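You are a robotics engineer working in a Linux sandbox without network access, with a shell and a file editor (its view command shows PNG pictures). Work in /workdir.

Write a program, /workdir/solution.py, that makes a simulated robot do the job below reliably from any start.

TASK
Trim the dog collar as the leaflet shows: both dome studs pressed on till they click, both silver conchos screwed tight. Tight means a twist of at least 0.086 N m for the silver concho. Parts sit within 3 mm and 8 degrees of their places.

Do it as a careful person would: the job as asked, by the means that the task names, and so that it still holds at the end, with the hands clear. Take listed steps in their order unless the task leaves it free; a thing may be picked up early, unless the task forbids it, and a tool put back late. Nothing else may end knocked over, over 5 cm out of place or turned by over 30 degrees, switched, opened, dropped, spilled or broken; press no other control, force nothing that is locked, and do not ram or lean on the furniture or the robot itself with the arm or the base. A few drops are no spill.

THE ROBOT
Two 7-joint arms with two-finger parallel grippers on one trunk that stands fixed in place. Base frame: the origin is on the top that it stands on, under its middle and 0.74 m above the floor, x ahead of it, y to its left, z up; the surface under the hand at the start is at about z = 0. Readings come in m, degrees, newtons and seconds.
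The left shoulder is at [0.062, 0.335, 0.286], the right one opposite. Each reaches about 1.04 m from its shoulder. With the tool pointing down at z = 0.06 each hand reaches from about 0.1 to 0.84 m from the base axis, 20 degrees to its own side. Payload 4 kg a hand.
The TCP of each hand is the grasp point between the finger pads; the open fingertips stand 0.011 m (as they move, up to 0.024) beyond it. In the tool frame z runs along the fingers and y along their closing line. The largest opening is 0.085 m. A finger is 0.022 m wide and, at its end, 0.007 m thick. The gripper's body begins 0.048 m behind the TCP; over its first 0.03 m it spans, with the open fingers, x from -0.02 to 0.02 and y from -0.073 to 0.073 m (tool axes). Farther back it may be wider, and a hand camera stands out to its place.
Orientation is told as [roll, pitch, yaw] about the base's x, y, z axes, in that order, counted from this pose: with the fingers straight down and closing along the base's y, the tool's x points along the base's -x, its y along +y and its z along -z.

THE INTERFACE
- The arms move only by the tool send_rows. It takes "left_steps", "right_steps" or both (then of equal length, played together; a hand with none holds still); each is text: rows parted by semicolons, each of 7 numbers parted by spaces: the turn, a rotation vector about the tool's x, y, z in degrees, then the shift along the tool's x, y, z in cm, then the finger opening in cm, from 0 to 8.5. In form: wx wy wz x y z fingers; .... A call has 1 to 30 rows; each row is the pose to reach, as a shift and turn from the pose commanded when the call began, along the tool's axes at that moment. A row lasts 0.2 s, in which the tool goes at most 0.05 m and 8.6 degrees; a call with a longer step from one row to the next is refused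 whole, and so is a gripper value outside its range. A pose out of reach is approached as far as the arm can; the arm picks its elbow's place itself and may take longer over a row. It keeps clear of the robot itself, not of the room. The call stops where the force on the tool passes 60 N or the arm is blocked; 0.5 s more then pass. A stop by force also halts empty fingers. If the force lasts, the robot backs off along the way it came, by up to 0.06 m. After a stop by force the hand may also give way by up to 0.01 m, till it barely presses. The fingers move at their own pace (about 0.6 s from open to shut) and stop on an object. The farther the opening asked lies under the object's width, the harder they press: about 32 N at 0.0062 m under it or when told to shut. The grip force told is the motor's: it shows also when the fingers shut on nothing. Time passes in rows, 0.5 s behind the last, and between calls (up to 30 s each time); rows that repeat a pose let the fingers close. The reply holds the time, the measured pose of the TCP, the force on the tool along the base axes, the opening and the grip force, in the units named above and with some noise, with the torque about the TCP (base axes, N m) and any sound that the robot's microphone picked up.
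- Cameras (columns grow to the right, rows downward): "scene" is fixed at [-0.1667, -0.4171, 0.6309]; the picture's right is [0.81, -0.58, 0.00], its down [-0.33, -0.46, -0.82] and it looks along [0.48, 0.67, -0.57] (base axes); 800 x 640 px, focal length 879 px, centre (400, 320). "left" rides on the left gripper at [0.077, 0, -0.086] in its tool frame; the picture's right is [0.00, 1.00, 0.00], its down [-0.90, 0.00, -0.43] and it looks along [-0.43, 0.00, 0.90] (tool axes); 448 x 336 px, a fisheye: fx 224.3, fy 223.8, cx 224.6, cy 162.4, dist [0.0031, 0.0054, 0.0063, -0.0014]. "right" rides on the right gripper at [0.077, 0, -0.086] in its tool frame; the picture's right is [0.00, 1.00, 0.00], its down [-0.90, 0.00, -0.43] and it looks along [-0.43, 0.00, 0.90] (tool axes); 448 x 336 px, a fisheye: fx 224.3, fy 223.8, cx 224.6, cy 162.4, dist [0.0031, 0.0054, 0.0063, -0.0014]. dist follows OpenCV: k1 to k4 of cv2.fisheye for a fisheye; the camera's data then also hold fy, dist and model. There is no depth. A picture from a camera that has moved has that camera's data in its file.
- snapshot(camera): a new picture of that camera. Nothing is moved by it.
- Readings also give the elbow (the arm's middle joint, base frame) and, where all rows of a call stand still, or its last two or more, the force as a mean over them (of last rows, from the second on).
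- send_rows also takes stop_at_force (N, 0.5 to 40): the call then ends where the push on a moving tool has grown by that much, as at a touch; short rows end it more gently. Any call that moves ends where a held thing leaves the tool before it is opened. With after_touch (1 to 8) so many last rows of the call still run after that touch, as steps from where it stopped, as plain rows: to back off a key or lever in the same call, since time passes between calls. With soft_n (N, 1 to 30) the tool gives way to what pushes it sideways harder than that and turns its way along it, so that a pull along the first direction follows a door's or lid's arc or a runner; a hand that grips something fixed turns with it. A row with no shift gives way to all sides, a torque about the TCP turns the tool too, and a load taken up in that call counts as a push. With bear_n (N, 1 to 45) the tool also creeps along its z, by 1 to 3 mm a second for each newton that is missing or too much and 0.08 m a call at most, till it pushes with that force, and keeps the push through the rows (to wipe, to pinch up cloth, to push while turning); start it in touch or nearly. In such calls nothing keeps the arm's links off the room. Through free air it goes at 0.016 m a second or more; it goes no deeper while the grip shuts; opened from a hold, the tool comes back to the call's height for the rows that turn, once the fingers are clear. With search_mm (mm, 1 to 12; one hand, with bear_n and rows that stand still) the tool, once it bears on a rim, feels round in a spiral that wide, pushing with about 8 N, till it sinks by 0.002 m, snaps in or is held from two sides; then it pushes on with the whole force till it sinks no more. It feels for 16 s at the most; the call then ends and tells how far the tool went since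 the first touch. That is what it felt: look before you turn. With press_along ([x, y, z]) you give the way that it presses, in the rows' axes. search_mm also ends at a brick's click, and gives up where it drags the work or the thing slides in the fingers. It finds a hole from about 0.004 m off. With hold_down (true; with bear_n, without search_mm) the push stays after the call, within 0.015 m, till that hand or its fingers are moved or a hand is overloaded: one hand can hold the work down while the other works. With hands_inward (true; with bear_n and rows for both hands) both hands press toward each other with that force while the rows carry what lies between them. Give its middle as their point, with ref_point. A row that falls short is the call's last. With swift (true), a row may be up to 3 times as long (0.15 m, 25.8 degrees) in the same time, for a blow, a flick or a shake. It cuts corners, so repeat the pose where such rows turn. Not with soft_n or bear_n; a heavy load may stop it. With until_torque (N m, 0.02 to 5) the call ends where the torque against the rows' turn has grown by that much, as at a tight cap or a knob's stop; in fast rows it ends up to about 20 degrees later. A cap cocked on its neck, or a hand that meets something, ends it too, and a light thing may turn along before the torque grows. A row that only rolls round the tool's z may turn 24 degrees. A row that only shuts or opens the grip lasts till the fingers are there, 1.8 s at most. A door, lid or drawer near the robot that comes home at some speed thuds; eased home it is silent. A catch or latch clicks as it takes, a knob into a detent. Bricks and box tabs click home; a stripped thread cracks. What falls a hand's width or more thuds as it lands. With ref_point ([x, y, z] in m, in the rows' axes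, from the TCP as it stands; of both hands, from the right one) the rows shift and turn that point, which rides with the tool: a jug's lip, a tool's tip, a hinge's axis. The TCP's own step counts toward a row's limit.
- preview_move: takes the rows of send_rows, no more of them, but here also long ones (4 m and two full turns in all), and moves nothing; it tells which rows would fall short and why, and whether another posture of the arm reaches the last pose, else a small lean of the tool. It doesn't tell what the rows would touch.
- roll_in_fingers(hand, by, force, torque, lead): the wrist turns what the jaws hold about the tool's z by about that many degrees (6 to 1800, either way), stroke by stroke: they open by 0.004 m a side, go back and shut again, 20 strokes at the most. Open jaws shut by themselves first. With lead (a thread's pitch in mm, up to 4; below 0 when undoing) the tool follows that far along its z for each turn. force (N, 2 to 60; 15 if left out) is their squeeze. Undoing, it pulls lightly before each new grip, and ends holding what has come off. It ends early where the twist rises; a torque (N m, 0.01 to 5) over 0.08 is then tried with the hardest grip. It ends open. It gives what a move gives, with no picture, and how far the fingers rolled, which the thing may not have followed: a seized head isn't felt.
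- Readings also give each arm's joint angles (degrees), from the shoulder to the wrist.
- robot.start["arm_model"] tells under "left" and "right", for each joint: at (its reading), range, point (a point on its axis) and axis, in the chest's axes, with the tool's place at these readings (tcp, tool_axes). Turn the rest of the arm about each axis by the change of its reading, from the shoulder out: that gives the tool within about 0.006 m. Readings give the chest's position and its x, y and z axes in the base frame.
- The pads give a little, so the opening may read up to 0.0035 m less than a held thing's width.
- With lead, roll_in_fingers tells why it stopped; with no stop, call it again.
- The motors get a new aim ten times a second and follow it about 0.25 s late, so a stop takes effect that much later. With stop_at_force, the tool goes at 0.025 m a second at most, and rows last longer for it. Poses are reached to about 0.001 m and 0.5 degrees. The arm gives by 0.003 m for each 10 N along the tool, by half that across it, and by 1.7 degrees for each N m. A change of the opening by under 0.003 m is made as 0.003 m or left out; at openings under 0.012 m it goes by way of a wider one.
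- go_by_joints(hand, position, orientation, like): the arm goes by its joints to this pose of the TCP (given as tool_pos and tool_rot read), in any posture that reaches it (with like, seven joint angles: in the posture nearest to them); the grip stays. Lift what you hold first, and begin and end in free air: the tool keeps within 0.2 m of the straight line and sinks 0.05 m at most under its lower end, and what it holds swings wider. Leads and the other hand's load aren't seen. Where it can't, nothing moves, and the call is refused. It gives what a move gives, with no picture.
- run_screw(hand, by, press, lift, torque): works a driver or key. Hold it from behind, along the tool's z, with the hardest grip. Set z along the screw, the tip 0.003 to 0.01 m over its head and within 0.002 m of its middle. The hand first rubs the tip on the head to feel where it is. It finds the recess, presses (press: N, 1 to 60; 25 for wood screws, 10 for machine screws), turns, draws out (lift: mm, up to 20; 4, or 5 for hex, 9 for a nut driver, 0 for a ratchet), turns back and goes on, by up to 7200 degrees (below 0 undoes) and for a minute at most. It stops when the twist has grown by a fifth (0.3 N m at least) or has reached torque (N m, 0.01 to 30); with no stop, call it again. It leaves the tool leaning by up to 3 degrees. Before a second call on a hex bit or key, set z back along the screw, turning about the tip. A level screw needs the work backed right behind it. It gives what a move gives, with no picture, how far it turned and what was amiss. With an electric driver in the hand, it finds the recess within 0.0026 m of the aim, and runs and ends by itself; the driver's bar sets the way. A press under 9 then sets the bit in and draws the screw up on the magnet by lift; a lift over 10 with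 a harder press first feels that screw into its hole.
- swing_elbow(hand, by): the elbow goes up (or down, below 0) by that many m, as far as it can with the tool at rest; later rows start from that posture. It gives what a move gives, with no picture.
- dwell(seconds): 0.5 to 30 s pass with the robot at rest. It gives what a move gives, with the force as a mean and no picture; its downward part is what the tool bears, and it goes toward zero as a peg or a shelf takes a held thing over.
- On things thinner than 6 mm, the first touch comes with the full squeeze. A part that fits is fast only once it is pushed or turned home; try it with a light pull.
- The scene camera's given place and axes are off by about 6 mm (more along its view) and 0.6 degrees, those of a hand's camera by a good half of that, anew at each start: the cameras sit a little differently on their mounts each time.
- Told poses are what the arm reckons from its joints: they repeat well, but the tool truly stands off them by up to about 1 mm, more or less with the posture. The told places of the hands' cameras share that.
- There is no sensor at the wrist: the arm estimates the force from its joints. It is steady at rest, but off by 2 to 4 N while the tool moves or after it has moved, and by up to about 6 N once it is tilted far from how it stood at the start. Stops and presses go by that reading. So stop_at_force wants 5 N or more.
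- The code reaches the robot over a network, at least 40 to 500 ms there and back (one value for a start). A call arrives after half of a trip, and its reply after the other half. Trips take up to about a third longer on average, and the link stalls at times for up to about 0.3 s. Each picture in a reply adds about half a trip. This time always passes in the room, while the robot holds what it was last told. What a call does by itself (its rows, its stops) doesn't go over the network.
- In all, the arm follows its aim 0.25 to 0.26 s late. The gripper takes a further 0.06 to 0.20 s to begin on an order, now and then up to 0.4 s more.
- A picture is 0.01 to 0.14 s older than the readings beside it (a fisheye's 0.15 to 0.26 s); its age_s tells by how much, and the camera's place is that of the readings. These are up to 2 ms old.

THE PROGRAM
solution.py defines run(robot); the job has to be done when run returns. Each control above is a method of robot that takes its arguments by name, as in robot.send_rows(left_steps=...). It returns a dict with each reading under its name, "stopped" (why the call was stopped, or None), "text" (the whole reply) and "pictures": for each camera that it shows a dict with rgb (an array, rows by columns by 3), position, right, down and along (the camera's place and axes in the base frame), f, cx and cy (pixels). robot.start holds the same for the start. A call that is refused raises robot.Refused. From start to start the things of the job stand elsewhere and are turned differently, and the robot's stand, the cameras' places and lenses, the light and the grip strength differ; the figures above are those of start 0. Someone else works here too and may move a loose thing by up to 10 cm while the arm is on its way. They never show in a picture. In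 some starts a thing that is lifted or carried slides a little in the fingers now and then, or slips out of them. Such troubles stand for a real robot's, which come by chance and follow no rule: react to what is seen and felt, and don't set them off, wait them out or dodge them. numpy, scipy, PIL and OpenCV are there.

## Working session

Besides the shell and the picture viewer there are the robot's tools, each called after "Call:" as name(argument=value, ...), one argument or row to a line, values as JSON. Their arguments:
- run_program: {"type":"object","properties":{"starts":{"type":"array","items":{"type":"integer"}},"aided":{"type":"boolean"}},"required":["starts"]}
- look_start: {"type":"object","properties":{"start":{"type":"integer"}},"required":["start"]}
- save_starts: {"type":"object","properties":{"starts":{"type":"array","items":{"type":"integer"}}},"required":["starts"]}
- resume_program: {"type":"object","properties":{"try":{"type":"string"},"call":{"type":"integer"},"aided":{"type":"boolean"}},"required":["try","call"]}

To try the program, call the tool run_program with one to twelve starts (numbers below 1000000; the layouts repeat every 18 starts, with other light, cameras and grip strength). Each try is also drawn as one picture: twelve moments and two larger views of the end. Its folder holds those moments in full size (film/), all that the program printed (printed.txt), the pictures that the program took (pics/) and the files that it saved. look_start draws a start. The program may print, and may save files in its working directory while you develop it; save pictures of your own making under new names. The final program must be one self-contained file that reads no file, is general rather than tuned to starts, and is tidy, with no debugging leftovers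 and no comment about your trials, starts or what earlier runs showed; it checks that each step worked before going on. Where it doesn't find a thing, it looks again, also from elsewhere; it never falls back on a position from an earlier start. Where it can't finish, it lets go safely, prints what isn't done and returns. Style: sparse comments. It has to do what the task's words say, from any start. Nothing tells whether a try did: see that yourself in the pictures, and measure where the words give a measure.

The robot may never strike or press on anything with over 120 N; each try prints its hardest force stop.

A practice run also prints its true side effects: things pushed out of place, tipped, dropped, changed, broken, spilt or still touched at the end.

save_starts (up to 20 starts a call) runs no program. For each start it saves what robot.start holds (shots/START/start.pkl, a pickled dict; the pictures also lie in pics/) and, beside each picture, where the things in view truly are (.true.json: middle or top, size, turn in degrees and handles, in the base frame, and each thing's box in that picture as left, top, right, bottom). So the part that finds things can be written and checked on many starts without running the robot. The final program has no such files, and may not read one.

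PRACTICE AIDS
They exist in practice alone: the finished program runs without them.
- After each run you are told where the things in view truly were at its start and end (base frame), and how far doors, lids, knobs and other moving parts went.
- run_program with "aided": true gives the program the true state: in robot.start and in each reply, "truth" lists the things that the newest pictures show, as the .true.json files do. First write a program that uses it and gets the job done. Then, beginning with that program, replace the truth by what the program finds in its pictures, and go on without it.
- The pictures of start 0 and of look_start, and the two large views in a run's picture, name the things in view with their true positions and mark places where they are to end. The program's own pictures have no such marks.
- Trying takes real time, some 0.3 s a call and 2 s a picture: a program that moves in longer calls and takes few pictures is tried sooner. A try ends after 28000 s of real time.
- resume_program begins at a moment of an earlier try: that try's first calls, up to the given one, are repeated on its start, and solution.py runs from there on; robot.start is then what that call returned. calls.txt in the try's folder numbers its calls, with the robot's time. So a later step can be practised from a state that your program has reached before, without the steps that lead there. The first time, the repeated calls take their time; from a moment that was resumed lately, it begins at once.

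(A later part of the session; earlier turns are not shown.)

View /workdir/runs/051_start341/film.png

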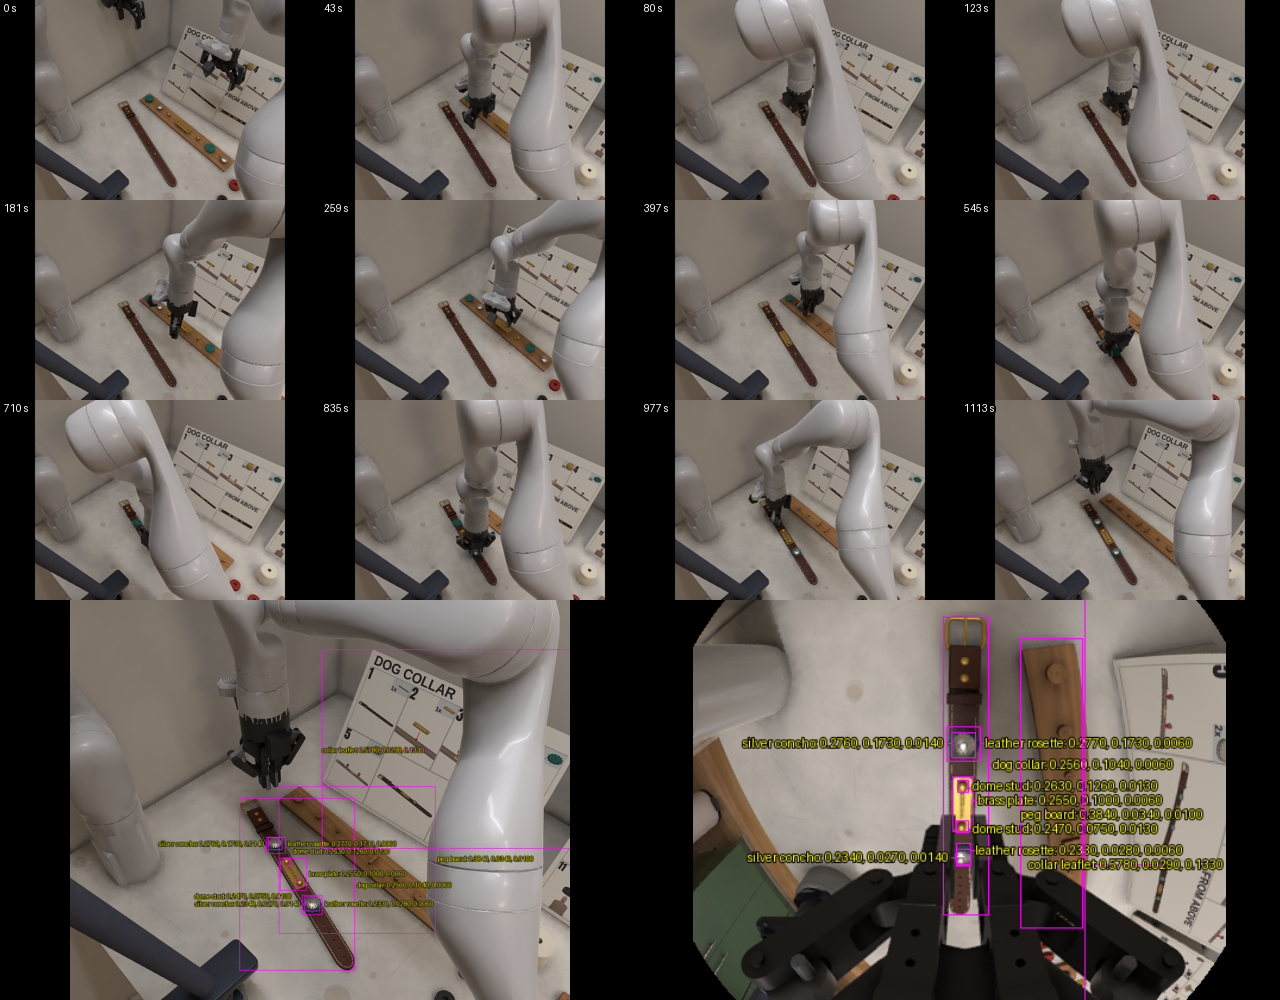

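```bash
cd /workdir && sed -n 1,480p solution.py
```

```text
"""Trim the dog collar: brass plate, two dome studs, two rosettes, two conchos."""
from dataclasses import dataclass
from itertools import product

import cv2
import numpy as np
from scipy.optimize import least_squares
from scipy.spatial.transform import Rotation

MM = 1e-3
UP = np.array([0.0, 0.0, 1.0])
CAMERA_IN_TOOL = np.array([0.077, 0.0, -0.086])
WRIST = 0.31
STIFFNESS = 1800.0


class Trouble(Exception):
    """A step did not work."""


def heading(deg):
    return np.array([np.cos(np.radians(deg)), np.sin(np.radians(deg)), 0.0])


def wrap(deg):
    return (deg + 180.0) % 360.0 - 180.0


def at(xy, z):
    return np.array([xy[0], xy[1], z], float)


def tool_axes(yaw, lean=0.0, roll=0.0):
    """A positive lean points the fingers toward the camera's side."""
    turn = Rotation.from_euler("xyz", [roll, lean, yaw], degrees=True)
    return turn.as_matrix() * [-1.0, 1.0, -1.0]


def finger_reach(width):
    """How far the fingertips stand beyond the TCP at this opening."""
    return 0.011 + 0.05715 * (np.sqrt(1 - (width / 0.1143 - 0.094) ** 2) - 0.759)


class Arm:
    """One arm; keeps an estimate of the pose last commanded."""

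    def __init__(self, robot, side):
        self.robot, self.side = robot, side
        start = robot.start
        model = start["arm_model"][side]
        chest = np.array(start["chest axes"]).T
        self.column, self.shoulder = (chest @ point + start["chest position"] for point in model["point"][:2])
        self.sense = -np.sign(np.dot(model["axis"][6], model["tool_axes"][2]))
        self.mount, self.offset = np.zeros(6), np.zeros(3)
        self.heard = []
        self.read(start)
        self.aim, self.aim_axes = self.pos, self.axes
        self.opening = min(self.width, 0.085)

    def read(self, reply):
        get = lambda key: reply[f"{self.side}_{key}"]
        roll, self.lean, self.yaw = get("tool_rot")
        self.pos, self.axes = get("tool_pos") + self.offset, tool_axes(self.yaw, self.lean, roll)
        self.width, self.torque = get("gripper_width"), np.array(get("torque"))
        self.joints = np.array(get("joint angles"))
        self.stopped = reply["stopped"]
        self.heard += [line for line in reply["text"].split("\n") if line.startswith("heard")]

    def azimuth(self, point):
        d = np.asarray(point)[:2] - self.shoulder[:2]
        return np.degrees(np.arctan2(d[1], d[0]))

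    def wrist_turn(self, pos, yaw, lean=0.0):
        """The wrist's turn from the middle of its range, with the elbow up."""
        return wrap(180.0 + yaw - self.azimuth(pos - WRIST * tool_axes(yaw, lean)[:, 2]))

    def way_to(self, pos, yaw, lean, step=0.03):
        """Poses along a straight move that turns the way round that the wrist allows."""
        lean0, yaw0 = Rotation.from_matrix(self.aim_axes * [-1, 1, -1]).as_euler("xyz", True)[1:]
        yaw, lean = yaw0 if yaw is None else yaw, lean0 if lean is None else lean
        swing = self.wrist_turn(pos, yaw, lean) - self.sense * self.joints[6]
        turn = swing + wrap(yaw - yaw0 - swing)
        count = int(max(np.linalg.norm(pos - self.aim) / step, np.hypot(turn, lean - lean0) / 7.5)) + 1
        return [(self.aim + f * (pos - self.aim), yaw0 + f * turn, lean0 + f * (lean - lean0))
                for f in np.arange(1, count + 1) / count]

    def play(self, poses, **options):
        """Send (position, axes, opening) poses as one call."""
        rows = []
        for pos, axes, opening in poses:
            turn = Rotation.from_matrix(self.aim_axes.T @ axes).as_rotvec(degrees=True)
            shift = self.aim_axes.T @ (pos - self.aim) * 100
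            rows.append(" ".join(f"{v:.4f}" for v in (*turn, *shift, opening * 100)))
        self.read(self.robot.send_rows(**{self.side + "_steps": "; ".join(rows)}, **options))
        self.aim, self.aim_axes, self.opening = poses[-1]
        if self.stopped:
            self.aim, self.aim_axes = self.pos, self.axes

    def trust_reading(self, gain):
        """In free air the arm stands where it was told to, but for some scatter."""
        turn = Rotation.from_matrix(self.axes @ self.aim_axes.T).as_rotvec()
        if np.linalg.norm(self.pos - self.aim) > 3 * MM or np.linalg.norm(turn) > 0.03:
            gain = 1.0
        self.aim = self.aim + gain * (self.pos - self.aim)
        self.aim_axes = Rotation.from_rotvec(gain * turn).as_matrix() @ self.aim_axes

    def go(self, pos, yaw=None, lean=None, opening=None, step=0.03, gain=0.5):
        """Straight move through free air."""
        pos, opening = np.asarray(pos, float), self.opening if opening is None else opening
        path = [(place, tool_axes(*angles), opening) for place, *angles in self.way_to(pos, yaw, lean, step)]
        path.append(path[-1])
        for part in np.array_split(np.arange(len(path)), (len(path) + 21) // 22):
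            self.play([path[i] for i in part])
            if self.stopped:
                break
        self.trust_reading(gain)
        if self.stopped or np.linalg.norm(self.pos - pos) > 6 * MM:
            raise Trouble(f"the {self.side} arm fell short ({self.stopped or 'out of reach'})")

    def settle(self, pos, yaw, lean, within=0.3 * MM):
        """Come down on a point until the reading agrees; the joints stick and slip by chance."""
        self.go(pos + 4 * MM * UP, yaw, lean)
        axes, side, bias = tool_axes(yaw, lean), np.zeros(3), np.zeros(3)
        for attempt in range(10):
            self.play([(pos - bias + f * (4 * MM * UP + side), axes, self.opening) for f in (1, 1, 0.6, 0.3, 0, 0)])
            if self.stopped:
                raise Trouble(self.stopped)
            miss = at(self.pos - pos, 0.0)
            if np.linalg.norm(miss) < within * (1 + attempt / 10):
                break
            side = -1.5 * MM * miss / np.linalg.norm(miss)
            bias += 0.2 * miss
        self.aim = self.pos

    def lower(self, depth, step=1.5 * MM):
        origin = self.aim
        levels = np.linspace(0, depth, min(int(abs(depth) / step) + 2, 28))[1:]
        self.play([(origin - z * UP, self.aim_axes, self.opening) for z in (*levels, depth)])
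        if self.stopped:
            raise Trouble(self.stopped)

    def tips(self):
        """Height of the lowest corner of the fingertips."""
        return self.pos[2] - finger_reach(self.width) * -self.axes[2, 2] - 0.011 * abs(self.axes[2, 0])

    def feel(self, height, above, beyond):
        """Touch a surface with the fingertips and tell how far over the expected height it lies."""
        self.go(at(self.aim, self.pos[2] - self.tips() + height + above))
        self.lower(above + beyond)
        return self.tips() - height

    def shift_heights(self, by, views):
        self.offset = self.offset + by * UP
        self.pos, self.aim = self.pos + by * UP, self.aim + by * UP
        for view in views:
            view.told_place = view.told_place + by * UP

    def bear(self, force, shift=0.0):
        self.play([(self.aim + k / 8 * shift, self.aim_axes, self.opening) for k in range(1, 9)],
                  bear_n=force, press_along=[float(v) for v in -self.aim_axes[2]])
        self.aim = self.pos - force / STIFFNESS * UP

    def rise(self, height):
        if height > self.pos[2] + MM:
            self.lower(self.aim[2] - height, step=6 * MM)
            self.trust_reading(0.5)

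    def fingers(self, opening):
        self.play([(self.aim, self.aim_axes, opening)] * 2)

    def look(self):
        picture = self.robot.snapshot(camera=self.side)["pictures"][self.side]
        return View(picture, self)

    def park(self):
        """Fold the arm away, high above the bench."""
        way = self.way_to(self.pos + 0.12 * UP, self.yaw - 60 * self.sense * np.sign(self.joints[6]), None)
        self.play([(place, tool_axes(*angles), self.opening) for place, *angles in way])
        self.aim, self.aim_axes = self.pos, self.axes
        place = [0.52, float(self.shoulder[1]), 0.72]
        self.read(self.robot.go_by_joints(hand=self.side, position=place, orientation=[0, 60, 180]))
        self.aim, self.aim_axes = self.pos, self.axes


ANY, BRIGHT, DARK, TEAL = None, np.float32([1, 1, 1]) / 3, np.float32([-1, -1, -1]) / 3, np.float32([-0.6, 0.6, 0])


def soft(x, edge, width):
    return np.clip((x - edge) / width + 0.5, 0.0, 1.0)


def placed(points, pose):
    """Points of a thing that lies at pose = (x, y, z, yaw)."""
    c, s, _ = heading(pose[3])
    return np.asarray(points) @ np.array([[c, s, 0], [-s, c, 0], [0, 0, 1]]) + pose[:3]


def sample(image, uv):
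    uv = uv.astype(np.float32)
    return cv2.remap(image, uv[..., 0], uv[..., 1], cv2.INTER_LINEAR)


class View:
    """A picture of a hand's fisheye camera."""

    def __init__(self, picture, arm):
        self.told_place = picture["position"] + arm.offset
        u, _, vt = np.linalg.svd(np.array([picture[k] for k in ("right", "down", "along")], float).T)
        self.told_axes = u @ vt
        self.focal = np.array([picture["f"], picture["fy"]])
        self.centre = np.array([picture["cx"], picture["cy"]])
        self.dist = np.array(picture["dist"])
        self.tool_pos, self.tool_axes = arm.pos, arm.axes
        self.correct(arm.mount)
        rgb = cv2.GaussianBlur(np.asarray(picture["rgb"], np.float32), (0, 0), 0.6)
        self.clear = self.unhidden(rgb.shape, arm.width)
        tone = np.log(rgb + 8.0)
        seen = tone[self.clear > 0]
        self.tone = tone - np.median(seen[seen[:, 2] >= np.median(seen[:, 2])], axis=0)
        fine, coarse = (cv2.GaussianBlur(self.tone.mean(-1), (0, 0), s) for s in (0.8, 2.5))
        self.busy = cv2.GaussianBlur(cv2.dilate(abs(fine - coarse), np.ones((5, 5), np.uint8)), (0, 0), 1.0)
        ring = [np.roll(fine, np.round(4.5 * heading(a)[:2]).astype(int), (0, 1)) for a in range(0, 360, 30)]
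        self.pit = cv2.dilate(np.sort(ring, axis=0)[3] - fine, np.ones((3, 3), np.uint8))
        blue, square = cv2.GaussianBlur(self.tone[..., 2], (0, 0), 0.8), np.ones((7, 7), np.uint8)
        self.glint = soft(cv2.morphologyEx(blue, cv2.MORPH_TOPHAT, square), 0.16, 0.16) * cv2.erode(self.clear, square)

    def correct(self, mount):
        self.place = self.told_place + self.told_axes @ mount[:3]
        self.axes = self.told_axes @ Rotation.from_rotvec(mount[3:]).as_matrix()

    def project(self, points):
        q = (np.asarray(points) - self.place) @ self.axes
        r = np.hypot(q[..., 0], q[..., 1]) + 1e-12
        t = np.arctan2(r, q[..., 2])
        k, t2 = self.dist, t * t
        bent = t * (1 + t2 * (k[0] + t2 * (k[1] + t2 * (k[2] + t2 * k[3]))))
        return q[..., :2] * (bent / r)[..., None] * self.focal + self.centre

    def unhidden(self, shape, width):
        """Mask of the pixels that neither the gripper nor the lens rim covers."""
        mask = np.zeros(shape[:2], np.uint8)
        cv2.circle(mask, tuple(int(c) for c in self.centre), int(1.07 * self.focal[0]), 1, -1)
        mask[:3], mask[:, :3], mask[:, -3:] = 0, 0, 0
        w, tip = width / 2, finger_reach(width)
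        pad = [(0.012, w, w + 0.010, tip + MM), (0.012, w, w + 0.016, tip - 0.040)]
        link = [(0.014, w + 0.002, w + 0.024, tip - 0.033), (0.014, 0.008, 0.08, -0.075)]
        body = [(0.016, 0.0, 0.02, -0.052), (0.016, 0.0, 0.02, -0.085)]
        for piece in (pad, link, body):
            for side in (-1, 1):
                corners = [(a, side * y, z) for x, y0, y1, z in piece for a in (-x, x) for y in (y0, y1)]
                uv = self.project(np.array(corners) @ self.tool_axes.T + self.tool_pos)
                cv2.fillConvexPoly(mask, cv2.convexHull(np.round(uv).astype(np.int32)), 0)
        return mask.astype(np.float32)

    def hide(self, corners):
        """Leave out what a convex solid covers."""
        cover = np.zeros(self.clear.shape, np.uint8)
        cv2.fillConvexPoly(cover, cv2.convexHull(np.round(self.project(corners)).astype(np.int32)), 1)
        self.clear = self.clear * (1 - cv2.dilate(cover, np.ones((9, 9), np.uint8)))

    def plan(self, grid):
        """Colour classes at these points of the room."""
        uv = self.project(grid)
        tone, seen = sample(self.tone, uv), sample(self.clear, uv) > 0.99
        light = tone.mean(-1)
        red, yellow = tone[..., 0] - tone[..., 1], tone[..., 1] - tone[..., 2]
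        golden = soft(yellow - 1.2 * red, 0.24, 0.16) * soft(yellow, 0.33, 0.15) * soft(red, -0.1, 0.1)
        leather = soft(red - yellow, 0.08, 0.08) * soft(red, 0.13, 0.08) * soft(-light, 0.3, 0.3)
        grey = soft(-np.hypot(red, yellow), -0.22, 0.12) * soft(light, -1.2, 0.3)
        classes = dict(
            seen=np.ones_like(light), brass=golden, leather=leather, teal=soft(-red, 0.3, 0.2),
            wood=soft(red + yellow, 0.28, 0.15) * soft(red, 0.11, 0.08) * (1 - golden) * (1 - leather),
            grey=grey, bench=grey * soft(-sample(self.busy, uv), -0.06, 0.06),
            silver=5 * grey * soft(light, -0.15, 0.3) * sample(self.glint, uv))
        return {name: (layer * seen).astype(np.float32) for name, layer in classes.items()}

    def outline(self, corners):
        """Points on the silhouette of a convex solid and their outward normals in the picture."""
        rays = corners - self.place
        flat = (rays[:, :2] / -rays[:, 2:]).astype(np.float32)
        hull = cv2.convexHull(flat, clockwise=False, returnPoints=False)[:, 0]
        ring, flat = corners[np.r_[hull, hull[0]]], flat[np.r_[hull, hull[0]]]
        run = np.r_[0, np.cumsum(np.linalg.norm(np.diff(flat, axis=0), axis=1))]
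        count = int(np.clip(run[-1] * self.focal[0] / 2.5, 12, 160))
        marks = (np.arange(count) + 0.5) / count * run[-1]
        along = lambda s: np.stack([np.interp(s, run, c, period=run[-1]) for c in ring.T], -1)
        tangent = self.project(along(marks + 0.002)) - self.project(along(marks - 0.002))
        tangent /= np.linalg.norm(tangent, axis=1, keepdims=True) + 1e-9
        return along(marks), tangent[:, ::-1] * [-1, 1]

    def contrast(self, uv, normals, tint):
        """Strength of an edge across the normals, for an inside of this tint."""
        step = sample(self.tone, uv - 0.8 * normals) - sample(self.tone, uv + 0.8 * normals)
        strength = np.linalg.norm(step, axis=-1) / 1.5 if tint is ANY else step @ tint
        return strength * (sample(self.clear, uv) > 0.99)

    def edges(self, points, normals, tint, search):
        """Shift an outline by up to search pixels to where it fits; then find each point's edge."""
        uv = self.project(points)
        if search:
            span = np.arange(-search, search + 0.1, 1.0)
            shifts = np.stack(np.meshgrid(span, span), -1).reshape(-1, 2)
            shifts = shifts[np.linalg.norm(shifts, axis=1) <= search + 0.5]
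            strength = self.contrast(uv + shifts[:, None], normals, tint)
            score = np.sqrt(np.clip(strength, 0, 0.6) + 0.01).mean(1)
            uv = uv + shifts[np.argmax(score - 0.01 * (shifts ** 2).sum(1) / search ** 2)]
        steps = np.arange(-2.5, 2.6, 0.5)
        strength = self.contrast(uv[:, None] + steps[:, None] * normals[:, None], normals[:, None], tint)
        peak = np.argmax(strength * np.exp(-steps ** 2 / 12), axis=1).clip(1, len(steps) - 2)
        rows = np.arange(len(uv))
        a, b, c = (strength[rows, peak + k] for k in (-1, 0, 1))
        fine = (0.5 * (a - c) / np.minimum(a - 2 * b + c, -1e-6)).clip(-1, 1)
        good = (b > 0.05) & (abs(peak - 5) < 4) & (a != 0) & (c != 0)
        return uv + (steps[peak] + 0.5 * fine)[:, None] * normals, good, sample(self.clear, uv[None])[0] > 0.99


def turned(profile, x=0.0):
    """A solid of revolution from (radius, height) pairs in mm."""
    return np.array([r * heading(a) + [x, 0, z] for r, z in profile for a in range(0, 360, 10)]) * MM


def slab(x0, x1, half, z0, z1, round_=0.5):
    """A box with rounded corners, in mm."""
    rim = [heading(a) * round_ + [x1 - round_ if abs(a) < 90 else x0 + round_, np.sign(a) * (half - round_), 0]
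           for a in np.arange(-175, 180, 10)]
    return np.array([p + z * UP for p in rim for z in (z0, z1)]) * MM


@dataclass(eq=False)
class Kind:
    """A sort of part, in mm; the heights of its face, its wall and the gripping fingertips count from its foot."""
    name: str
    colour: str
    size: tuple
    width: float
    face: float
    wall: float
    tips: float
    post_top: float
    seat: float
    solid: np.ndarray
    rim: np.ndarray = None
    tint: np.ndarray = ANY

    def __post_init__(self):
        self.rim = self.solid if self.rim is None else self.rim
        self.height = self.solid[:, 2].max() / MM
        self.domed = bool(self.height > 5)


STRAP_TOP, BOARD_TOP, PEDESTAL_TOP = 4.3, 8.0, 17.0
BRASS_POST, STEEL_POST = 27.0, 76.0
PLATE = Kind("plate", "brass", (72, 22), 22.0, 2.4, 2.4, -2.8, 12.0, 4.6, slab(-36, 36, 11, 0, 2.4, 3.5))
STUD = Kind("stud", "brass", (11, 11), 13.0, 5.0, 5.5, 0.7, 12.0, 7.4,
            turned([(6.3, 0), (6.3, 5.5), (5.4, 7.8), (3.2, 9.4), (0.5, 10)]))
ROSETTE = Kind("rosette", "teal", (29, 29), 36.0, 4.0, 4.0, -2.8, 13.0, 4.5, turned([(17.2, 0), (17.2, 4)]), tint=TEAL)
CONCHO = Kind("concho", "silver", (19, 19), 22.5, 10.0, 5.3, 0.7, 13.0, 8.5,
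              turned([(12.9, 0), (12.9, 5.3), (3, 11)]), rim=turned([(12.9, 5.3)]))
KINDS = (PLATE, STUD, ROSETTE, CONCHO)

BUCKLE = slab(-216, -120, 23, 0, 11)
BARE_COLLAR = {"strap": (slab(-183, 209, 16, 0, STRAP_TOP, 15), DARK)}
BARE_COLLAR.update({("rivet", x): (turned([(4.3, 9.0)], x), BRIGHT) for x in (-167, -149)})
BARE_COLLAR.update({("post", x): (turned([(2, STRAP_TOP), (2, 11.3), (1.2, 12.3)], x), BRIGHT)
                    for x in (-STEEL_POST, -BRASS_POST, BRASS_POST, STEEL_POST)})
BOARD = {"board": (slab(-222.5, 222.5, 30, 0, BOARD_TOP), ANY)}
BOARD_PLACES = np.array([-192.5, -127.5, -74.5, 2.5, 79.5, 135.5, 197.5]) * MM
BOARD_SOLIDS = [BOARD["board"][0]] + [slab(x - 2.5, x + 2.5, 13, 0, PEDESTAL_TOP) for x in (-15.5, 20.5)]
BOARD_SOLIDS += [turned([(r, PEDESTAL_TOP)], x / MM) for x, r in zip(BOARD_PLACES, (10, 10, 5, 0, 5, 10, 10)) if r]
COLLAR_STENCIL = [("leather", -183, 209, 14, 2.0), ("leather", -210, 235, 27, -1.0),
                  ("leather", -183, 209, 20, 1.0), ("seen", -183, 209, 14, -0.5),
                  ("brass", -40, 66, 11, 2.0), ("teal", -94, 120, 14, 2.0)]
BOARD_STENCIL = [("wood", -222, 222, 28, 2.0), ("wood", -245, 245, 46, -1.0),
                 ("wood", -226, 226, 34, 1.0), ("seen", -222, 222, 28, -0.5)]


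class Fit:
    """Edge points of a thing's solids in one picture, and the pose that explains them."""

    def __init__(self, view, solids, pose):
        self.view, self.solids, self.pose = view, solids, np.array(pose, float)

    def observe(self, search, names=None):
        self.support, self.found = {}, []
        for name, (corners, tint) in self.solids.items():
            if names and name not in names:
                continue
            points, normals = self.view.outline(placed(corners, self.pose))
            uv, good, seen = self.view.edges(points, normals, tint, search)
            if seen.sum() < 8 or seen.mean() < 0.2:
                continue
            self.support[name] = good.sum() / seen.sum()
            if good.sum() >= max(7, 0.4 * seen.sum()):
                local = placed(points - self.pose[:3], [0, 0, 0, -self.pose[3]])
                closed = max(0.0, 1 - 2.5 * np.linalg.norm(normals[good].mean(0)))
                self.found.append((local[good], normals[good], uv[good], closed))
        return self

    def misses(self, pose):
        """Pixel errors; blur makes a shape look larger or smaller, so that part is left out."""
        errors = [np.zeros(1)]
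        for local, normals, uv, closed in self.found:
            error = ((self.view.project(placed(local, pose)) - uv) * normals).sum(1)
            errors.append((error - closed * error.mean()) * min(1.0, np.sqrt(40 / len(error))))
        return np.concatenate(errors)

    def refine(self, searches, spread, names=None):
        """Observe and solve in turn; spread is how far it may be off along, across, up and in yaw."""
        for search in searches:
            start = self.observe(search, names).pose
            moved = lambda x: np.r_[placed((x * spread)[:3], start), start[3] + x[3] * spread[3]]
            cost = lambda x: np.r_[self.misses(moved(x)), 0.5 * x]
            self.pose = moved(least_squares(cost, np.zeros(4), loss="soft_l1", f_scale=0.5).x)
        return self

    def slide(self, span):
        """Shift the pose along the strap to where the things on it fit best."""
        steps = np.arange(-span, span, 0.5 * MM)[:, None, None] * heading(self.pose[3])
        score = -0.03 * np.linspace(-1, 1, len(steps)) ** 2
        for name, (corners, tint) in self.solids.items():
            if name != "strap":
                points, normals = self.view.outline(placed(corners, self.pose))
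                strength = self.view.contrast(self.view.project(points + steps), normals, tint)
                score += np.sqrt(np.clip(strength, 0, 0.6) + 0.01).mean(1)
        self.pose[:3] += steps[np.argmax(score), 0]
        return self

    def quality(self):
        return np.mean(list(self.support.values())) if self.support else 0.0


def fit_strap(view, pose):
    return Fit(view, BARE_COLLAR, pose).refine((8, 2), [0.0, 3 * MM, 0.2 * MM, 2.0], ["strap"])


def fit_collar(view, solids, pose, height=0.5 * MM):
    fit = Fit(view, solids, pose).refine((8, 2), [0.0, 3 * MM, height / 3, 2.0], ["strap"])
    return fit.slide(0.015).refine((1.5 + height / MM, 2, 0), [2 * MM, 2 * MM, height, 1.0])


def fit_part(view, kind, pose, search=6):
    fit = Fit(view, {"rim": (kind.rim, kind.tint)}, pose)
    return fit.refine((search, 2, 0), [10 * MM, 10 * MM, 0.0, 5.0 * (kind is PLATE)])


def floor_grid(middle, half, z, pixel):
    x, y = (np.arange(-round(h / pixel), round(h / pixel) + 1) * pixel for h in half)
    x, y = np.meshgrid(x + middle[0], y + middle[1], indexing="ij")
    return np.stack([x, y, np.full_like(x, z)], -1)


def distance(grid, a, b=None):
    """From each cell to a point, or to the stretch between two points, in plan."""
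    offsets, run = grid[..., :2] - a[:2], np.zeros(2) if b is None else b[:2] - a[:2]
    share = np.clip(offsets @ run / (run @ run + 1e-12), 0, 1)
    return np.linalg.norm(offsets - share[..., None] * run, axis=-1)


def heights(grid, solids):
    relief, pixel = np.zeros(grid.shape[:2], np.float32), grid[1, 0, 0] - grid[0, 0, 0]
    for corners in sorted(solids, key=lambda c: c[:, 2].max()):
        cells = np.round((corners - grid[0, 0])[:, [1, 0]] / pixel).astype(np.int32, order="C")
        cv2.fillConvexPoly(relief, cv2.convexHull(cells), float(corners[:, 2].max()))
    return relief


def merged(views, grid, power=6):
    """Colour classes from several pictures, the steepest view weighing most."""
    total, weights = {}, 1e-12
    for view in views:
        layers = view.plan(grid)
        rays = grid - view.place
        weight = layers["seen"] * (rays[..., 2] ** 2 / (rays ** 2).sum(-1)) ** power
        weights = weights + weight
        for name, layer in layers.items():
            total[name] = total.get(name, 0) + weight * layer
    return {name: (layer / weights).astype(np.float32) for name, layer in total.items()}


def match(layers, grid, stencil, yaw):
```

```bash
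cd /workdir && sed -n 480,940p solution.py
```

```text
def match(layers, grid, stencil, yaw):
    """How well a stencil of (class, x0, x1, half width, weight) boxes in mm fits at each cell."""
    pixel = grid[1, 0, 0] - grid[0, 0, 0]
    size = max(np.hypot(max(-x0, x1), half) for _, x0, x1, half, _ in stencil) * MM
    cells = floor_grid((0, 0), (size, size), 0.0, pixel)
    _, x0, x1, half, weight = stencil[0]
    ideal = weight * (x1 - x0) * 2 * half * (MM / pixel) ** 2
    u, v = cells @ heading(yaw), abs(cells @ heading(yaw + 90))
    kernels = {}
    for name, x0, x1, half, weight in stencil:
        box = soft(u, x0 * MM, pixel) * soft(-u, -x1 * MM, pixel) * soft(-v, -half * MM, pixel)
        kernels[name] = kernels.get(name, 0) + weight * box
    return sum(cv2.filter2D(layers[name], -1, k, borderType=cv2.BORDER_CONSTANT) for name, k in kernels.items()) / ideal


def scan(layers, grid, stencil, yaws, allowed=True):
    """Score and pose of the best match."""
    best = (-np.inf, None)
    for yaw in yaws:
        score = match(layers, grid, stencil, yaw) * allowed
        cell = np.unravel_index(np.argmax(score), score.shape)
        if score[cell] > best[0]:
            best = (score[cell], np.r_[grid[cell], yaw])
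    return best


def find_bar(views, stencil, z):
    """A long thing anywhere on the bench; its yaw lies between -180 and 0."""
    middle, yaws = (0.3, 0.15), np.arange(-180, 0, 4)
    for half, pixel in (((0.35, 0.65), 4 * MM), ((0.26, 0.26), 2 * MM)):
        grid = floor_grid(middle, half, z * MM, pixel)
        score, pose = scan(merged(views, grid), grid, stencil, yaws)
        middle, yaws = pose[:2], pose[3] + np.arange(-3, 3.1, 0.5)
    return score, pose * [1, 1, 0, 1]


def part_stencil(kind):
    a, b = np.array(kind.size) / 2
    inner, outer = (0.2 * b + 1, 0.6 * b + 5)
    return [(kind.colour, -a, a, b, 1.0), (kind.colour, -a - outer, a + outer, b + outer, -0.5),
            (kind.colour, -a - inner, a + inner, b + inner, 0.5)]


def sweep(view, kind, guess, cells, fill):
    """The cell at which a round part's outline and colour fit best."""
    points, normals = view.outline(placed(kind.rim, guess))
    shifts = (cells - guess[:3]) * [1, 1, 0]
    strength = view.contrast(view.project(points + shifts[:, None]), normals, kind.tint)
    score = np.sqrt(np.clip(strength, 0, 0.25)).mean(1) * fill
    return 2 * score.max(), guess + np.r_[shifts[np.argmax(score)], 0]


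def measure_part(view, kind, guess, radius):
    """The pose of a part near a guess, or None."""
    grid = floor_grid(guess, (radius + 0.06,) * 2, guess[2] + kind.face * MM, MM)
    layers, near = view.plan(grid), distance(grid, guess) < radius
    yaws = guess[3] + np.arange(-30, 31, 3) if kind is PLATE else [guess[3]]
    score, pose = scan(layers, grid, part_stencil(kind), yaws, near)
    if kind is CONCHO or (kind is STUD and score < 0.4):
        half = 0.35 * kind.width
        fill = match(layers, grid, [("grey" if kind is CONCHO else "brass", -half, half, half, 1.0)], 0.0)
        score, pose = sweep(view, kind, guess, grid[near], fill[near])
    fit = fit_part(view, kind, np.r_[at(pose, guess[2]), pose[3]], 3)
    return fit.pose if score > 0.4 and fit.quality() > 0.6 else None


def lobes_yaw(view, middle):
    """The heading of one of a rosette's twelve lobes."""
    angles = np.arange(0.0, 360.0, 3.0)
    rings = np.array([[r * heading(a) + ROSETTE.face * UP for a in angles] for r in (16, 17, 18)]) * MM
    teal = view.plan(middle + rings)["teal"].mean(0)
    return np.degrees(np.angle(teal @ np.exp(12j * np.radians(angles)))) / 12


def lettering(view, pose):
    """The engraving of a plate, in the plate's own axes."""
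    grid = placed(floor_grid((0, 0), (0.022, 0.006), PLATE.face * MM, 0.25 * MM), pose)
    face = sample(view.tone, view.project(grid))[..., 1].copy()
    return cv2.GaussianBlur(face, (0, 0), 1.0) - cv2.GaussianBlur(face, (0, 0), 5.0)


def is_reversed(letters, reference):
    scores = [cv2.matchTemplate(np.rot90(letters, k).copy(), reference[4:-4, 4:-4].copy(), cv2.TM_CCOEFF_NORMED).max()
              for k in (0, 2)]
    return scores[1] > scores[0] + 0.08


@dataclass(eq=False)
class Part:
    """A loose part at pose, then tilted about its middle toward the heading way."""
    kind: Kind
    pose: np.ndarray
    tilt: float = 0.0
    way: float = 0.0
    on_peg: bool = False

    def turn(self):
        return Rotation.from_rotvec(np.radians(self.tilt) * heading(self.way + 90)).as_matrix()

    def corners(self):
        return self.locate(self.kind.solid)

    def locate(self, points):
        middle = self.kind.height / 2 * MM * UP
        return placed(points - middle, [0, 0, 0, self.pose[3]]) @ self.turn().T + self.pose[:3] + middle


def likeness(views, part, shifts):
    """How well the part's outline, the hole in its foot and its glints fit the pictures at each shift."""
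    kind, total = part.kind, 0.0
    corners, foot = part.corners(), part.locate(np.zeros(3))
    middle = corners.mean(0)
    for view in views:
        points, normals = view.outline(corners)
        moves = (view.project(middle + shifts) - view.project(middle))[:, None]
        uv = view.project(points) + moves
        total += np.sqrt(np.clip(view.contrast(uv, normals, kind.tint), 0, 0.3)).mean(1)
        facing = part.turn()[:, 2] @ (foot - view.place) / np.linalg.norm(foot - view.place)
        if kind.domed and 0.35 < facing < 0.95:
            total += 0.3 * (np.clip(sample(view.pit, view.project(foot) + moves)[:, 0], 0.1, 0.7) - 0.3)
        if kind is CONCHO:
            haze = cv2.blur(view.glint, (5, 5))
            total += (0.1 * sample(haze, uv - 7 * normals) - sample(haze, uv + 3 * normals)).mean(1)
    above_bench = corners[:, 2].min() + shifts[:, 2] > -MM
    return (total / len(views) + 0.02 * (part.tilt % 180 == 0) * kind.domed) * above_bench


def find_lie(views, kind, guess, radius):
    """Score and pose of a part that may lie any way up."""
    def best(pose, lies, half, step):
        shifts = np.stack(np.meshgrid(*(np.arange(-h, h + 0.01, step) for h in half)), -1).reshape(-1, 3) * MM
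        found = []
        for lie in lies:
            scores = likeness(views, Part(kind, pose, *lie), shifts)
            found.append((scores.max(), Part(kind, pose + np.r_[shifts[np.argmax(scores)], 0], *lie)))
        return sorted(found, key=lambda pair: -pair[0])

    flat = [(0, 0), (180, 0)][:1 + kind.domed]
    tilted = [(tilt, way) for tilt in ((28, 90, 118) if kind.domed else (10, 22)) for way in range(0, 360, 30)]
    start, half = np.r_[at(guess, 0.0095), guess[3]], (radius / MM, radius / MM, 10)
    fine = []
    for _, part in best(start, flat, half, 1.25) + best(start, tilted, half, 1.25)[:5]:
        near = [(part.tilt + a, part.way + b) for a in (-5, 0, 5) for b in (-15, -7, 0, 7, 15)]
        fine += best(part.pose, near if part.tilt % 180 else [(part.tilt, 0)], (1.2, 1.2, 1.2), 0.4)[:1]
    return max(fine, key=lambda pair: pair[0])


def calibrate(views, things, mount):
    """Poses of (solids, pose) things seen from many sides, and the camera's mount if not yet known."""
    free = not mount.any()
    spread = np.r_[[5 * MM * free] * 3, [0.007 * free] * 3, [10 * MM, 10 * MM, 0.0, 2.0] * len(things)]
    poses = lambda x: (x * spread)[6:].reshape(-1, 4) + [pose for _, pose in things]
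    x = np.zeros(len(spread))

    def cost(x):
        for view in views:
            view.correct(mount + (x * spread)[:6])
        now = poses(x)
        return np.concatenate([0.3 * x] + [fit.misses(now[k]) for k, fit in fits])

    for search in (12, 8, 3, 0):
        fits = [(k, Fit(view, things[k][0], pose).observe(search))
                for view in views for k, pose in enumerate(poses(x))]
        x = least_squares(cost, x, loss="soft_l1", f_scale=0.4, max_nfev=12).x
        error = np.median(abs(cost(x)))
    return mount + (x * spread)[:6], poses(x), error


LOOK_HEIGHT = 0.092
ORDER = [(PLATE, 0.0), (STUD, BRASS_POST), (STUD, -BRASS_POST), (ROSETTE, STEEL_POST),
         (ROSETTE, -STEEL_POST), (CONCHO, STEEL_POST), (CONCHO, -STEEL_POST)]


class Bench:
    """What lies where, as the working hand's camera sees it, and where that hand can go."""

    def __init__(self, arm, idle):
        self.arm, self.idle = arm, idle
        self.collar = self.board = self.letters = None
        self.views, self.fitted, self.loose, self.decoys = [], [], [], []
        self.seen_last, self.back_edge, self.in_doubt = {}, 0.0, None

    def room(self, pos, yaw, lean=0.0):
        """By how much a pose stays within the arm's reach and clear of the robot and the leaflet."""
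        arm, axes = self.arm, tool_axes(yaw, lean)
        wrist, camera = pos - WRIST * axes[:, 2], pos + axes @ CAMERA_IN_TOOL
        span = np.linalg.norm(wrist - arm.shoulder)
        to_leaflet = lambda point: self.back_edge + 0.5 * (point[2] - 0.1) - point[0]
        to_robot = lambda point, radius: min(distance(point, self.idle.column) - radius, np.hypot(*point[:2]) - 0.12)
        return min(span - 0.265, 0.712 - span, (168 - abs(arm.wrist_turn(pos, yaw, lean))) * MM,
                   to_robot(pos, 0.131), to_robot(camera, 0.105), to_robot(wrist, 0.125),
                   to_leaflet(camera) - 0.025, to_leaflet(wrist) - 0.06)

    def least_lean(self, place, yaw, wanted=0.0):
        """The lean nearest to the wanted one at which the hand reaches place(yaw, lean), or None."""
        leans = sorted(np.arange(-30.0, 37.0, 2.0), key=lambda lean: abs(lean - wanted))
        return next((lean for lean in leans if self.room(place(yaw, lean), yaw, lean) > 0), None)

    def middle(self, z):
        """A point between the collar and the board at which the hand can turn freely."""
        x, y = 0.6 * self.collar[:2] + 0.4 * self.board[:2]
        return np.array([min(x, self.back_edge - 0.11), min(y, self.arm.shoulder[1] + 0.52), z])

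    def travel(self, pos, yaw, lean=0.0, opening=None):
        """Rise, then move; where the straight way leaves no room, the hand turns over the bench's middle."""
        arm = self.arm
        arm.rise(pos[2])
        rooms = [self.room(*pose) for pose in arm.way_to(pos, yaw, lean)]
        if min(rooms) < min(rooms[0], rooms[-1], 0.0) - 5 * MM:
            hub = self.middle(max(arm.aim[2], LOOK_HEIGHT))
            arm.rise(hub[2])
            for end, facing in ((arm.pos, arm.yaw), (pos, yaw)):
                arm.go(hub, facing + arm.azimuth(hub) - arm.azimuth(end), 0.0)
            arm.go(at(pos, hub[2]), yaw, lean)
        arm.go(pos, yaw, lean, opening)

    def look_down_on(self, point, yaw, opening):
        """A picture from straight over a point, or as nearly so as the hand's lean allows."""
        def place(yaw, lean):
            offset, sight = tool_axes(yaw, lean) @ CAMERA_IN_TOOL, tool_axes(yaw, lean)[:, 2]
            return point - offset + sight / sight[2] * (LOOK_HEIGHT + offset[2] - point[2])

        for yaw in (yaw, yaw - 20, -90.0, -115.0, -60.0, -140.0, -20.0):
            lean = self.least_lean(place, yaw)
            if lean is not None:
                self.travel(place(yaw, lean), yaw, lean, opening)
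                return self.arm.look()
        raise Trouble("that place is out of reach")

    def on_collar(self, x, z=0.0):
        return placed([x * MM, 0.0, z * MM], self.collar)

    def along_collar(self):
        """The yaw that lays the hand along the collar, camera to the left."""
        return self.collar[3] % 180 - 180

    def collar_outlines(self, also=()):
        outlines = dict(BARE_COLLAR)
        for kind, x in (*self.fitted, *also):
            for post in (-BRASS_POST, BRASS_POST) if kind is PLATE else (x,):
                outlines.pop(("post", post), None)
            if kind in (PLATE, ROSETTE):
                outlines[kind.name, x] = (kind.solid + [x * MM, 0, kind.seat * MM], kind.tint)
        return outlines

    def relief(self, grid, without=None):
        """Heights of everything known to stand on the bench."""
        on_collar = [corners for corners, _ in BARE_COLLAR.values()] + [BUCKLE]
        on_collar += [kind.solid + [x * MM, 0, kind.seat * MM] for kind, x in self.fitted]
        return heights(grid, [placed(corners, self.collar) for corners in on_collar if without is not self.collar]
                       + [placed(corners, self.board) for corners in BOARD_SOLIDS]
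                       + [part.corners() for part in self.loose if part is not without])

    def free_spot(self, views, near, yaw, lean=0.0, latest=None):
        """The nearest bare stretch of bench with room for a part and the fingers."""
        grid = floor_grid(near, (0.3, 0.3), 0.0, 2 * MM)
        bare = merged(views, grid)["bench"] * (self.relief(grid) == 0)
        if latest:
            layers = latest.plan(grid)
            bare *= 1 - layers["seen"] + layers["grey"]
        cells = grid[match({"bare": bare}, grid, [("bare", -44, 44, 34, 1.0)], yaw) > 0.96]
        for cell in cells[np.argsort(distance(cells, near))]:
            if 0.09 < cell[0] < self.back_edge - 0.08 and cell[1] > self.board[1] - 0.21 and all(
                    self.room(cell + 0.025 * UP, yaw, each) > 0.015 for each in (0.0, lean)):
                return cell
        return None

    def elbow_room(self, collar):
        """By how much the hand could work upright at the posts of a collar lying so."""
        posts = placed([[x * MM, 0.0, 0.034] for x in (-STEEL_POST, -BRASS_POST, BRASS_POST, STEEL_POST)], collar)
        board = placed([[-0.22, 0, 0], [0.22, 0, 0]], self.board)
        return min(*(self.room(post, self.along_collar()) for post in posts),
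                   distance(posts, *board).min() - 0.061, self.back_edge - 0.13 - posts[:, 0].max())

    def better_place(self):
        """A short, free, straight shift that brings the collar well within reach, or None."""
        pixel, marks = 2 * MM, np.arange(-200, 210, 8.0)
        grid = floor_grid(self.collar, (0.45, 0.55), 0.0, pixel)
        spine = placed(marks[:, None] * [MM, 0, 0], self.collar)
        layers = merged(self.views, grid)
        blocked = cv2.blur(layers["seen"] - layers["bench"], (5, 5)) > 0.6
        blocked &= distance(grid, spine[0], spine[-1]) > 0.034
        blocked |= self.relief(grid, self.collar) > 0
        blocked |= (distance(grid, self.idle.column) < 0.06) | (distance(grid, self.arm.column) < 0.06)
        space = cv2.distanceTransform(np.uint8(~blocked), cv2.DIST_L2, 5) * pixel

        def clearance(shift):
            cells = np.round((spine + shift[..., None, :] - grid[0, 0]) / pixel).astype(int)
            return (space[cells[..., 0], cells[..., 1]] - np.where(marks < -120, 0.023, 0.016)).min(-1)

        shifts = floor_grid((0, 0), (0.3, 0.27), 0.0, 5 * MM).reshape(-1, 3) * [0.5, 1, 1]
        shifts = shifts[clearance(shifts) > 5 * MM]
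        margins = np.array([self.elbow_room(self.collar + np.r_[shift, 0]) for shift in shifts])
        merits = np.minimum(np.minimum(margins, clearance(shifts) - 5 * MM), 0.02) - 0.015 * distance(shifts, UP)
        for k in np.argsort(-merits):
            on_the_way = clearance(np.linspace(0, 1, 30)[:, None] * shifts[k])
            if margins[k] > MM and on_the_way.min() > min(on_the_way[0], 5 * MM) - pixel:
                return shifts[k]
        return None

    def survey(self):
        """Find the collar and the board from high up, trying further places if need be."""
        arm, views = self.arm, []
        for x, y in ((0.27, 0.0), (0.29, 0.24), (0.34, 0.12), (0.20, 0.10), (0.30, -0.12)):
            arm.rise(0.15)
            arm.go([x, y, 0.21], -20.0, 0.0, 0.085, step=0.04)
            views.append(arm.look())
            if len(views) < 2:
                continue
            seen_collar, collar = find_bar(views, COLLAR_STENCIL, STRAP_TOP)
            seen_board, board = find_bar(views, BOARD_STENCIL, BOARD_TOP)
            if seen_collar > 0.25 and seen_board > 0.3:
                self.collar, self.board = collar, board
                self.back_edge = max(self.back_edge, board[0] + 0.08)
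                return views
        raise Trouble("the collar or the board is nowhere to be seen")

    def feel_bench(self, views):
        """Touch the bench, if a bare spot is at hand, to learn how far off the told height is."""
        arm = self.arm
        spot = self.free_spot(views, 0.5 * (self.collar + self.board), -90.0)
        if spot is None:
            return
        arm.go(at(spot, LOOK_HEIGHT), -90.0, 0.0, 0.022)
        error = arm.feel(0.0, 0.006, 0.005)
        arm.rise(LOOK_HEIGHT)
        if abs(error) > 3.5 * MM:
            raise Trouble("the bench is not where it should be")
        arm.shift_heights(-error, views)

    def close_views(self):
        views = []
        for shift, yaw, z in ((0.09, -45, 0.12), (0.09, -130, 0.095), (0.0, -195, 0.12), (0.0, -90, 0.095),
                              (-0.08, -150, 0.13), (-0.08, -215, 0.095), (-0.08, -60, 0.13), (0.0, -10, 0.095)):
            pos = self.middle(z) + [0.0, shift, 0.0]
            if self.room(pos, yaw) > 0:
                self.arm.go(pos, yaw, 0.0, 0.06)
                views.append(self.arm.look())
        return views

    def tell_ends_apart(self, views):
        turned_round = np.r_[self.on_collar(26.0), self.collar[3] + 180]
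        fits = [[fit_collar(view, self.collar_outlines(), pose, 4 * MM) for view in views]
                for pose in (self.collar, turned_round)]
        best = max(fits, key=lambda group: np.mean([fit.quality() for fit in group]))
        self.collar = np.median([fit.pose for fit in best], axis=0) * [1, 1, 0, 1]

    def look_round(self):
        """Find everything anew; the first time, this also calibrates the hand and its camera."""
        arm = self.arm
        high = self.survey()
        if not arm.offset.any():
            self.feel_bench(high)
        close = self.close_views()
        if len(close) < 4:
            raise Trouble("the collar is out of reach")
        self.tell_ends_apart(close)
        mount, (self.collar, self.board), error = calibrate(
            high + close, [(self.collar_outlines(), self.collar), (BOARD, self.board)], arm.mount)
        strays = [fit_strap(view, self.collar).pose - self.collar for view in close]
        strays += [Fit(view, BOARD, self.board).refine((12, 2), [0.02, 0.02, 0, 2]).pose - self.board for view in high]
        if error > 0.35 or sum(np.hypot(*stray[:2]) > 4 * MM for stray in strays) > 1:
            raise Trouble("the pictures do not agree")
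        arm.mount, self.views = mount, high + close
        self.fitted = [(kind, x) for kind, x in self.fitted if kind in (STUD, CONCHO) or self.shows(kind, x)]
        self.list_parts()

    def shows(self, kind, x):
        grid = floor_grid(self.on_collar(x), (0.012 + kind.width * MM / 4,) * 2, (kind.seat + kind.height) * MM, MM)
        return merged(self.views, grid)[kind.colour].mean() > 0.03

    def list_parts(self):
        """Parts on their pegs first; those still missing are sought all over the bench."""
        self.loose = []
        for x in BOARD_PLACES:
            place = placed([x, 0, PEDESTAL_TOP * MM], self.board)
            grids = {kind: floor_grid(place, (0.055, 0.055), place[2] + kind.face * MM, MM) for kind in KINDS}
            scores = {kind: scan(merged(self.views, grid), grid, part_stencil(kind), [self.board[3]],
                                 distance(grid, place) < 6 * MM)[0] for kind, grid in grids.items()}
            kind = max(scores, key=scores.get)
            if scores[kind] > 0.3:
                self.add(kind, np.r_[place, self.board[3]]).on_peg = kind is not self.in_doubt
        for kind in KINDS:
            wanted = [item for item in ORDER if item[0] is kind and item not in self.fitted]
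            for _ in range(len(wanted) - sum(part.kind is kind for part in self.loose)):
                self.seek(kind)

    def seek(self, kind):
        """List the likeliest place of a part; where its colour tells nothing, the one where it was lost."""
        taken = [part.pose for part in self.loose if part.kind is kind] + [p for k, p in self.decoys if k is kind]
        taken += [self.on_collar(x) for k, x in self.fitted if k is kind]
        alike = [(self.on_collar(-205), self.on_collar(-145), 0.023)] * kind.domed
        alike += [(self.on_collar(-30), self.on_collar(30), 0.017)] * (kind is STUD)
        best, near = (0.0, None), self.seen_last.get(kind, self.board)
        for foot in (2.0, 12.0):
            grid = floor_grid((0.3, self.board[1] + 0.08), (0.26, 0.36), (foot + kind.face) * MM, 1.5 * MM)
            weight = 1 - distance(grid, near)
            weight *= (grid[..., 0] < self.back_edge) & (grid[..., 1] > self.board[1] - 0.24)
            for a, b, radius in [(pose, None, kind.width * MM) for pose in taken] + alike:
                weight *= distance(grid, a, b) > radius
            yaws = range(-180, 0, 10) if kind is PLATE else [-90]
            found = scan(merged(self.views, grid, 2), grid, part_stencil(kind), yaws, weight)
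            best = max(best, found, key=lambda pair: pair[0])
        places = [best[1]] * int(best[0] > 0.12) + [near]
        places += [np.r_[self.on_collar(x), self.collar[3]] for x in (0, BRASS_POST, -BRASS_POST) if kind is STUD]
        for pose in places:
            if all(distance(pose, other) > kind.width * MM for other in taken):
                return self.add(kind, pose)
        return None

    def add(self, kind, pose):
        """List a part; a plate keeps the way round that it last had."""
        part = Part(kind, np.array(pose, float))
        if kind is PLATE and abs(wrap(pose[3] - self.seen_last.get(kind, self.board)[3])) > 90:
            part.pose[3] += 180
        part.pose[2] = np.median(self.ground(part))
        self.loose.append(part)
        return part

    def ground(self, part):
        """The heights of what lies under a part."""
        if distance(placed(BOARD_PLACES[:, None] * [1, 0, 0], self.board), part.pose).min() < 3 * MM:
            return np.array([PEDESTAL_TOP * MM])
        grid = floor_grid(part.pose, (0.04, 0.04), 0.0, MM)
        return self.relief(grid, part)[heights(grid, [part.corners()]) > 0]

    def is_fitted(self, kind, pose):
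        return any(k is kind and distance(pose, self.on_collar(x)) < 6 * MM for k, x in self.fitted)

    def study(self, part):
        """See from several sides how a stray part lies."""
        kind, radius = part.kind, 0.018
        views = [self.look_down_on(part.pose[:3], -90.0, 0.05)]
        grid = floor_grid(part.pose, (0.08, 0.08), part.pose[2] + kind.face * MM, MM)
        yaws = part.pose[3] + np.arange(-20, 21) if kind is PLATE else [part.pose[3]]
        score, pose = scan(views[0].plan(grid), grid, part_stencil(kind), yaws, distance(grid, part.pose) < 0.016)
        if score > 0.4:
            part.pose, radius = np.r_[at(pose, part.pose[2]), pose[3]], 0.01
        place = lambda yaw, lean: at(part.pose[:3] - 0.03 * heading(yaw), 0.058)
        stands = [(yaw, self.least_lean(place, yaw)) for yaw in range(-160, 41, 25)]
        stands = [(yaw, lean) for yaw, lean in stands if lean is not None and abs(lean) < 15]
        for yaw, lean in stands[:1] + stands[1:-1][len(stands) // 2 - 1:][:1] + stands[1:][-1:]:
            self.travel(place(yaw, lean), yaw, lean)
            views.append(self.arm.look())
        fit, found = find_lie(views, kind, part.pose, radius)
        if fit < (0.36 if kind is STUD else 0.24) or self.is_fitted(kind, found.pose):
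            self.decoys.append((kind, part.pose))
            raise Trouble(f"the {kind.name} is not where it seemed to be")
        part.pose, part.tilt, part.way = found.pose, found.tilt, found.way
        self.loose = [other for other in self.loose if other is part or distance(other.pose, part.pose) > 0.008]
        ground = self.ground(part)
        nearest = ground[np.argmin(abs(ground - part.pose[2]))]
        if np.ptp(ground) < MM and part.tilt < (35 if kind.domed else 12) or (
                part.tilt == 0 and abs(nearest - part.pose[2]) < 2 * MM):
            part.pose[2], part.tilt = nearest, 0.0
        elif part.tilt == 0:
            part.tilt = 1.0
        self.seen_last[kind] = part.pose

    def examine(self, part, yaw, opening):
        """Measure an upright part from straight above; a plate's lettering tells which way round it lies."""
```

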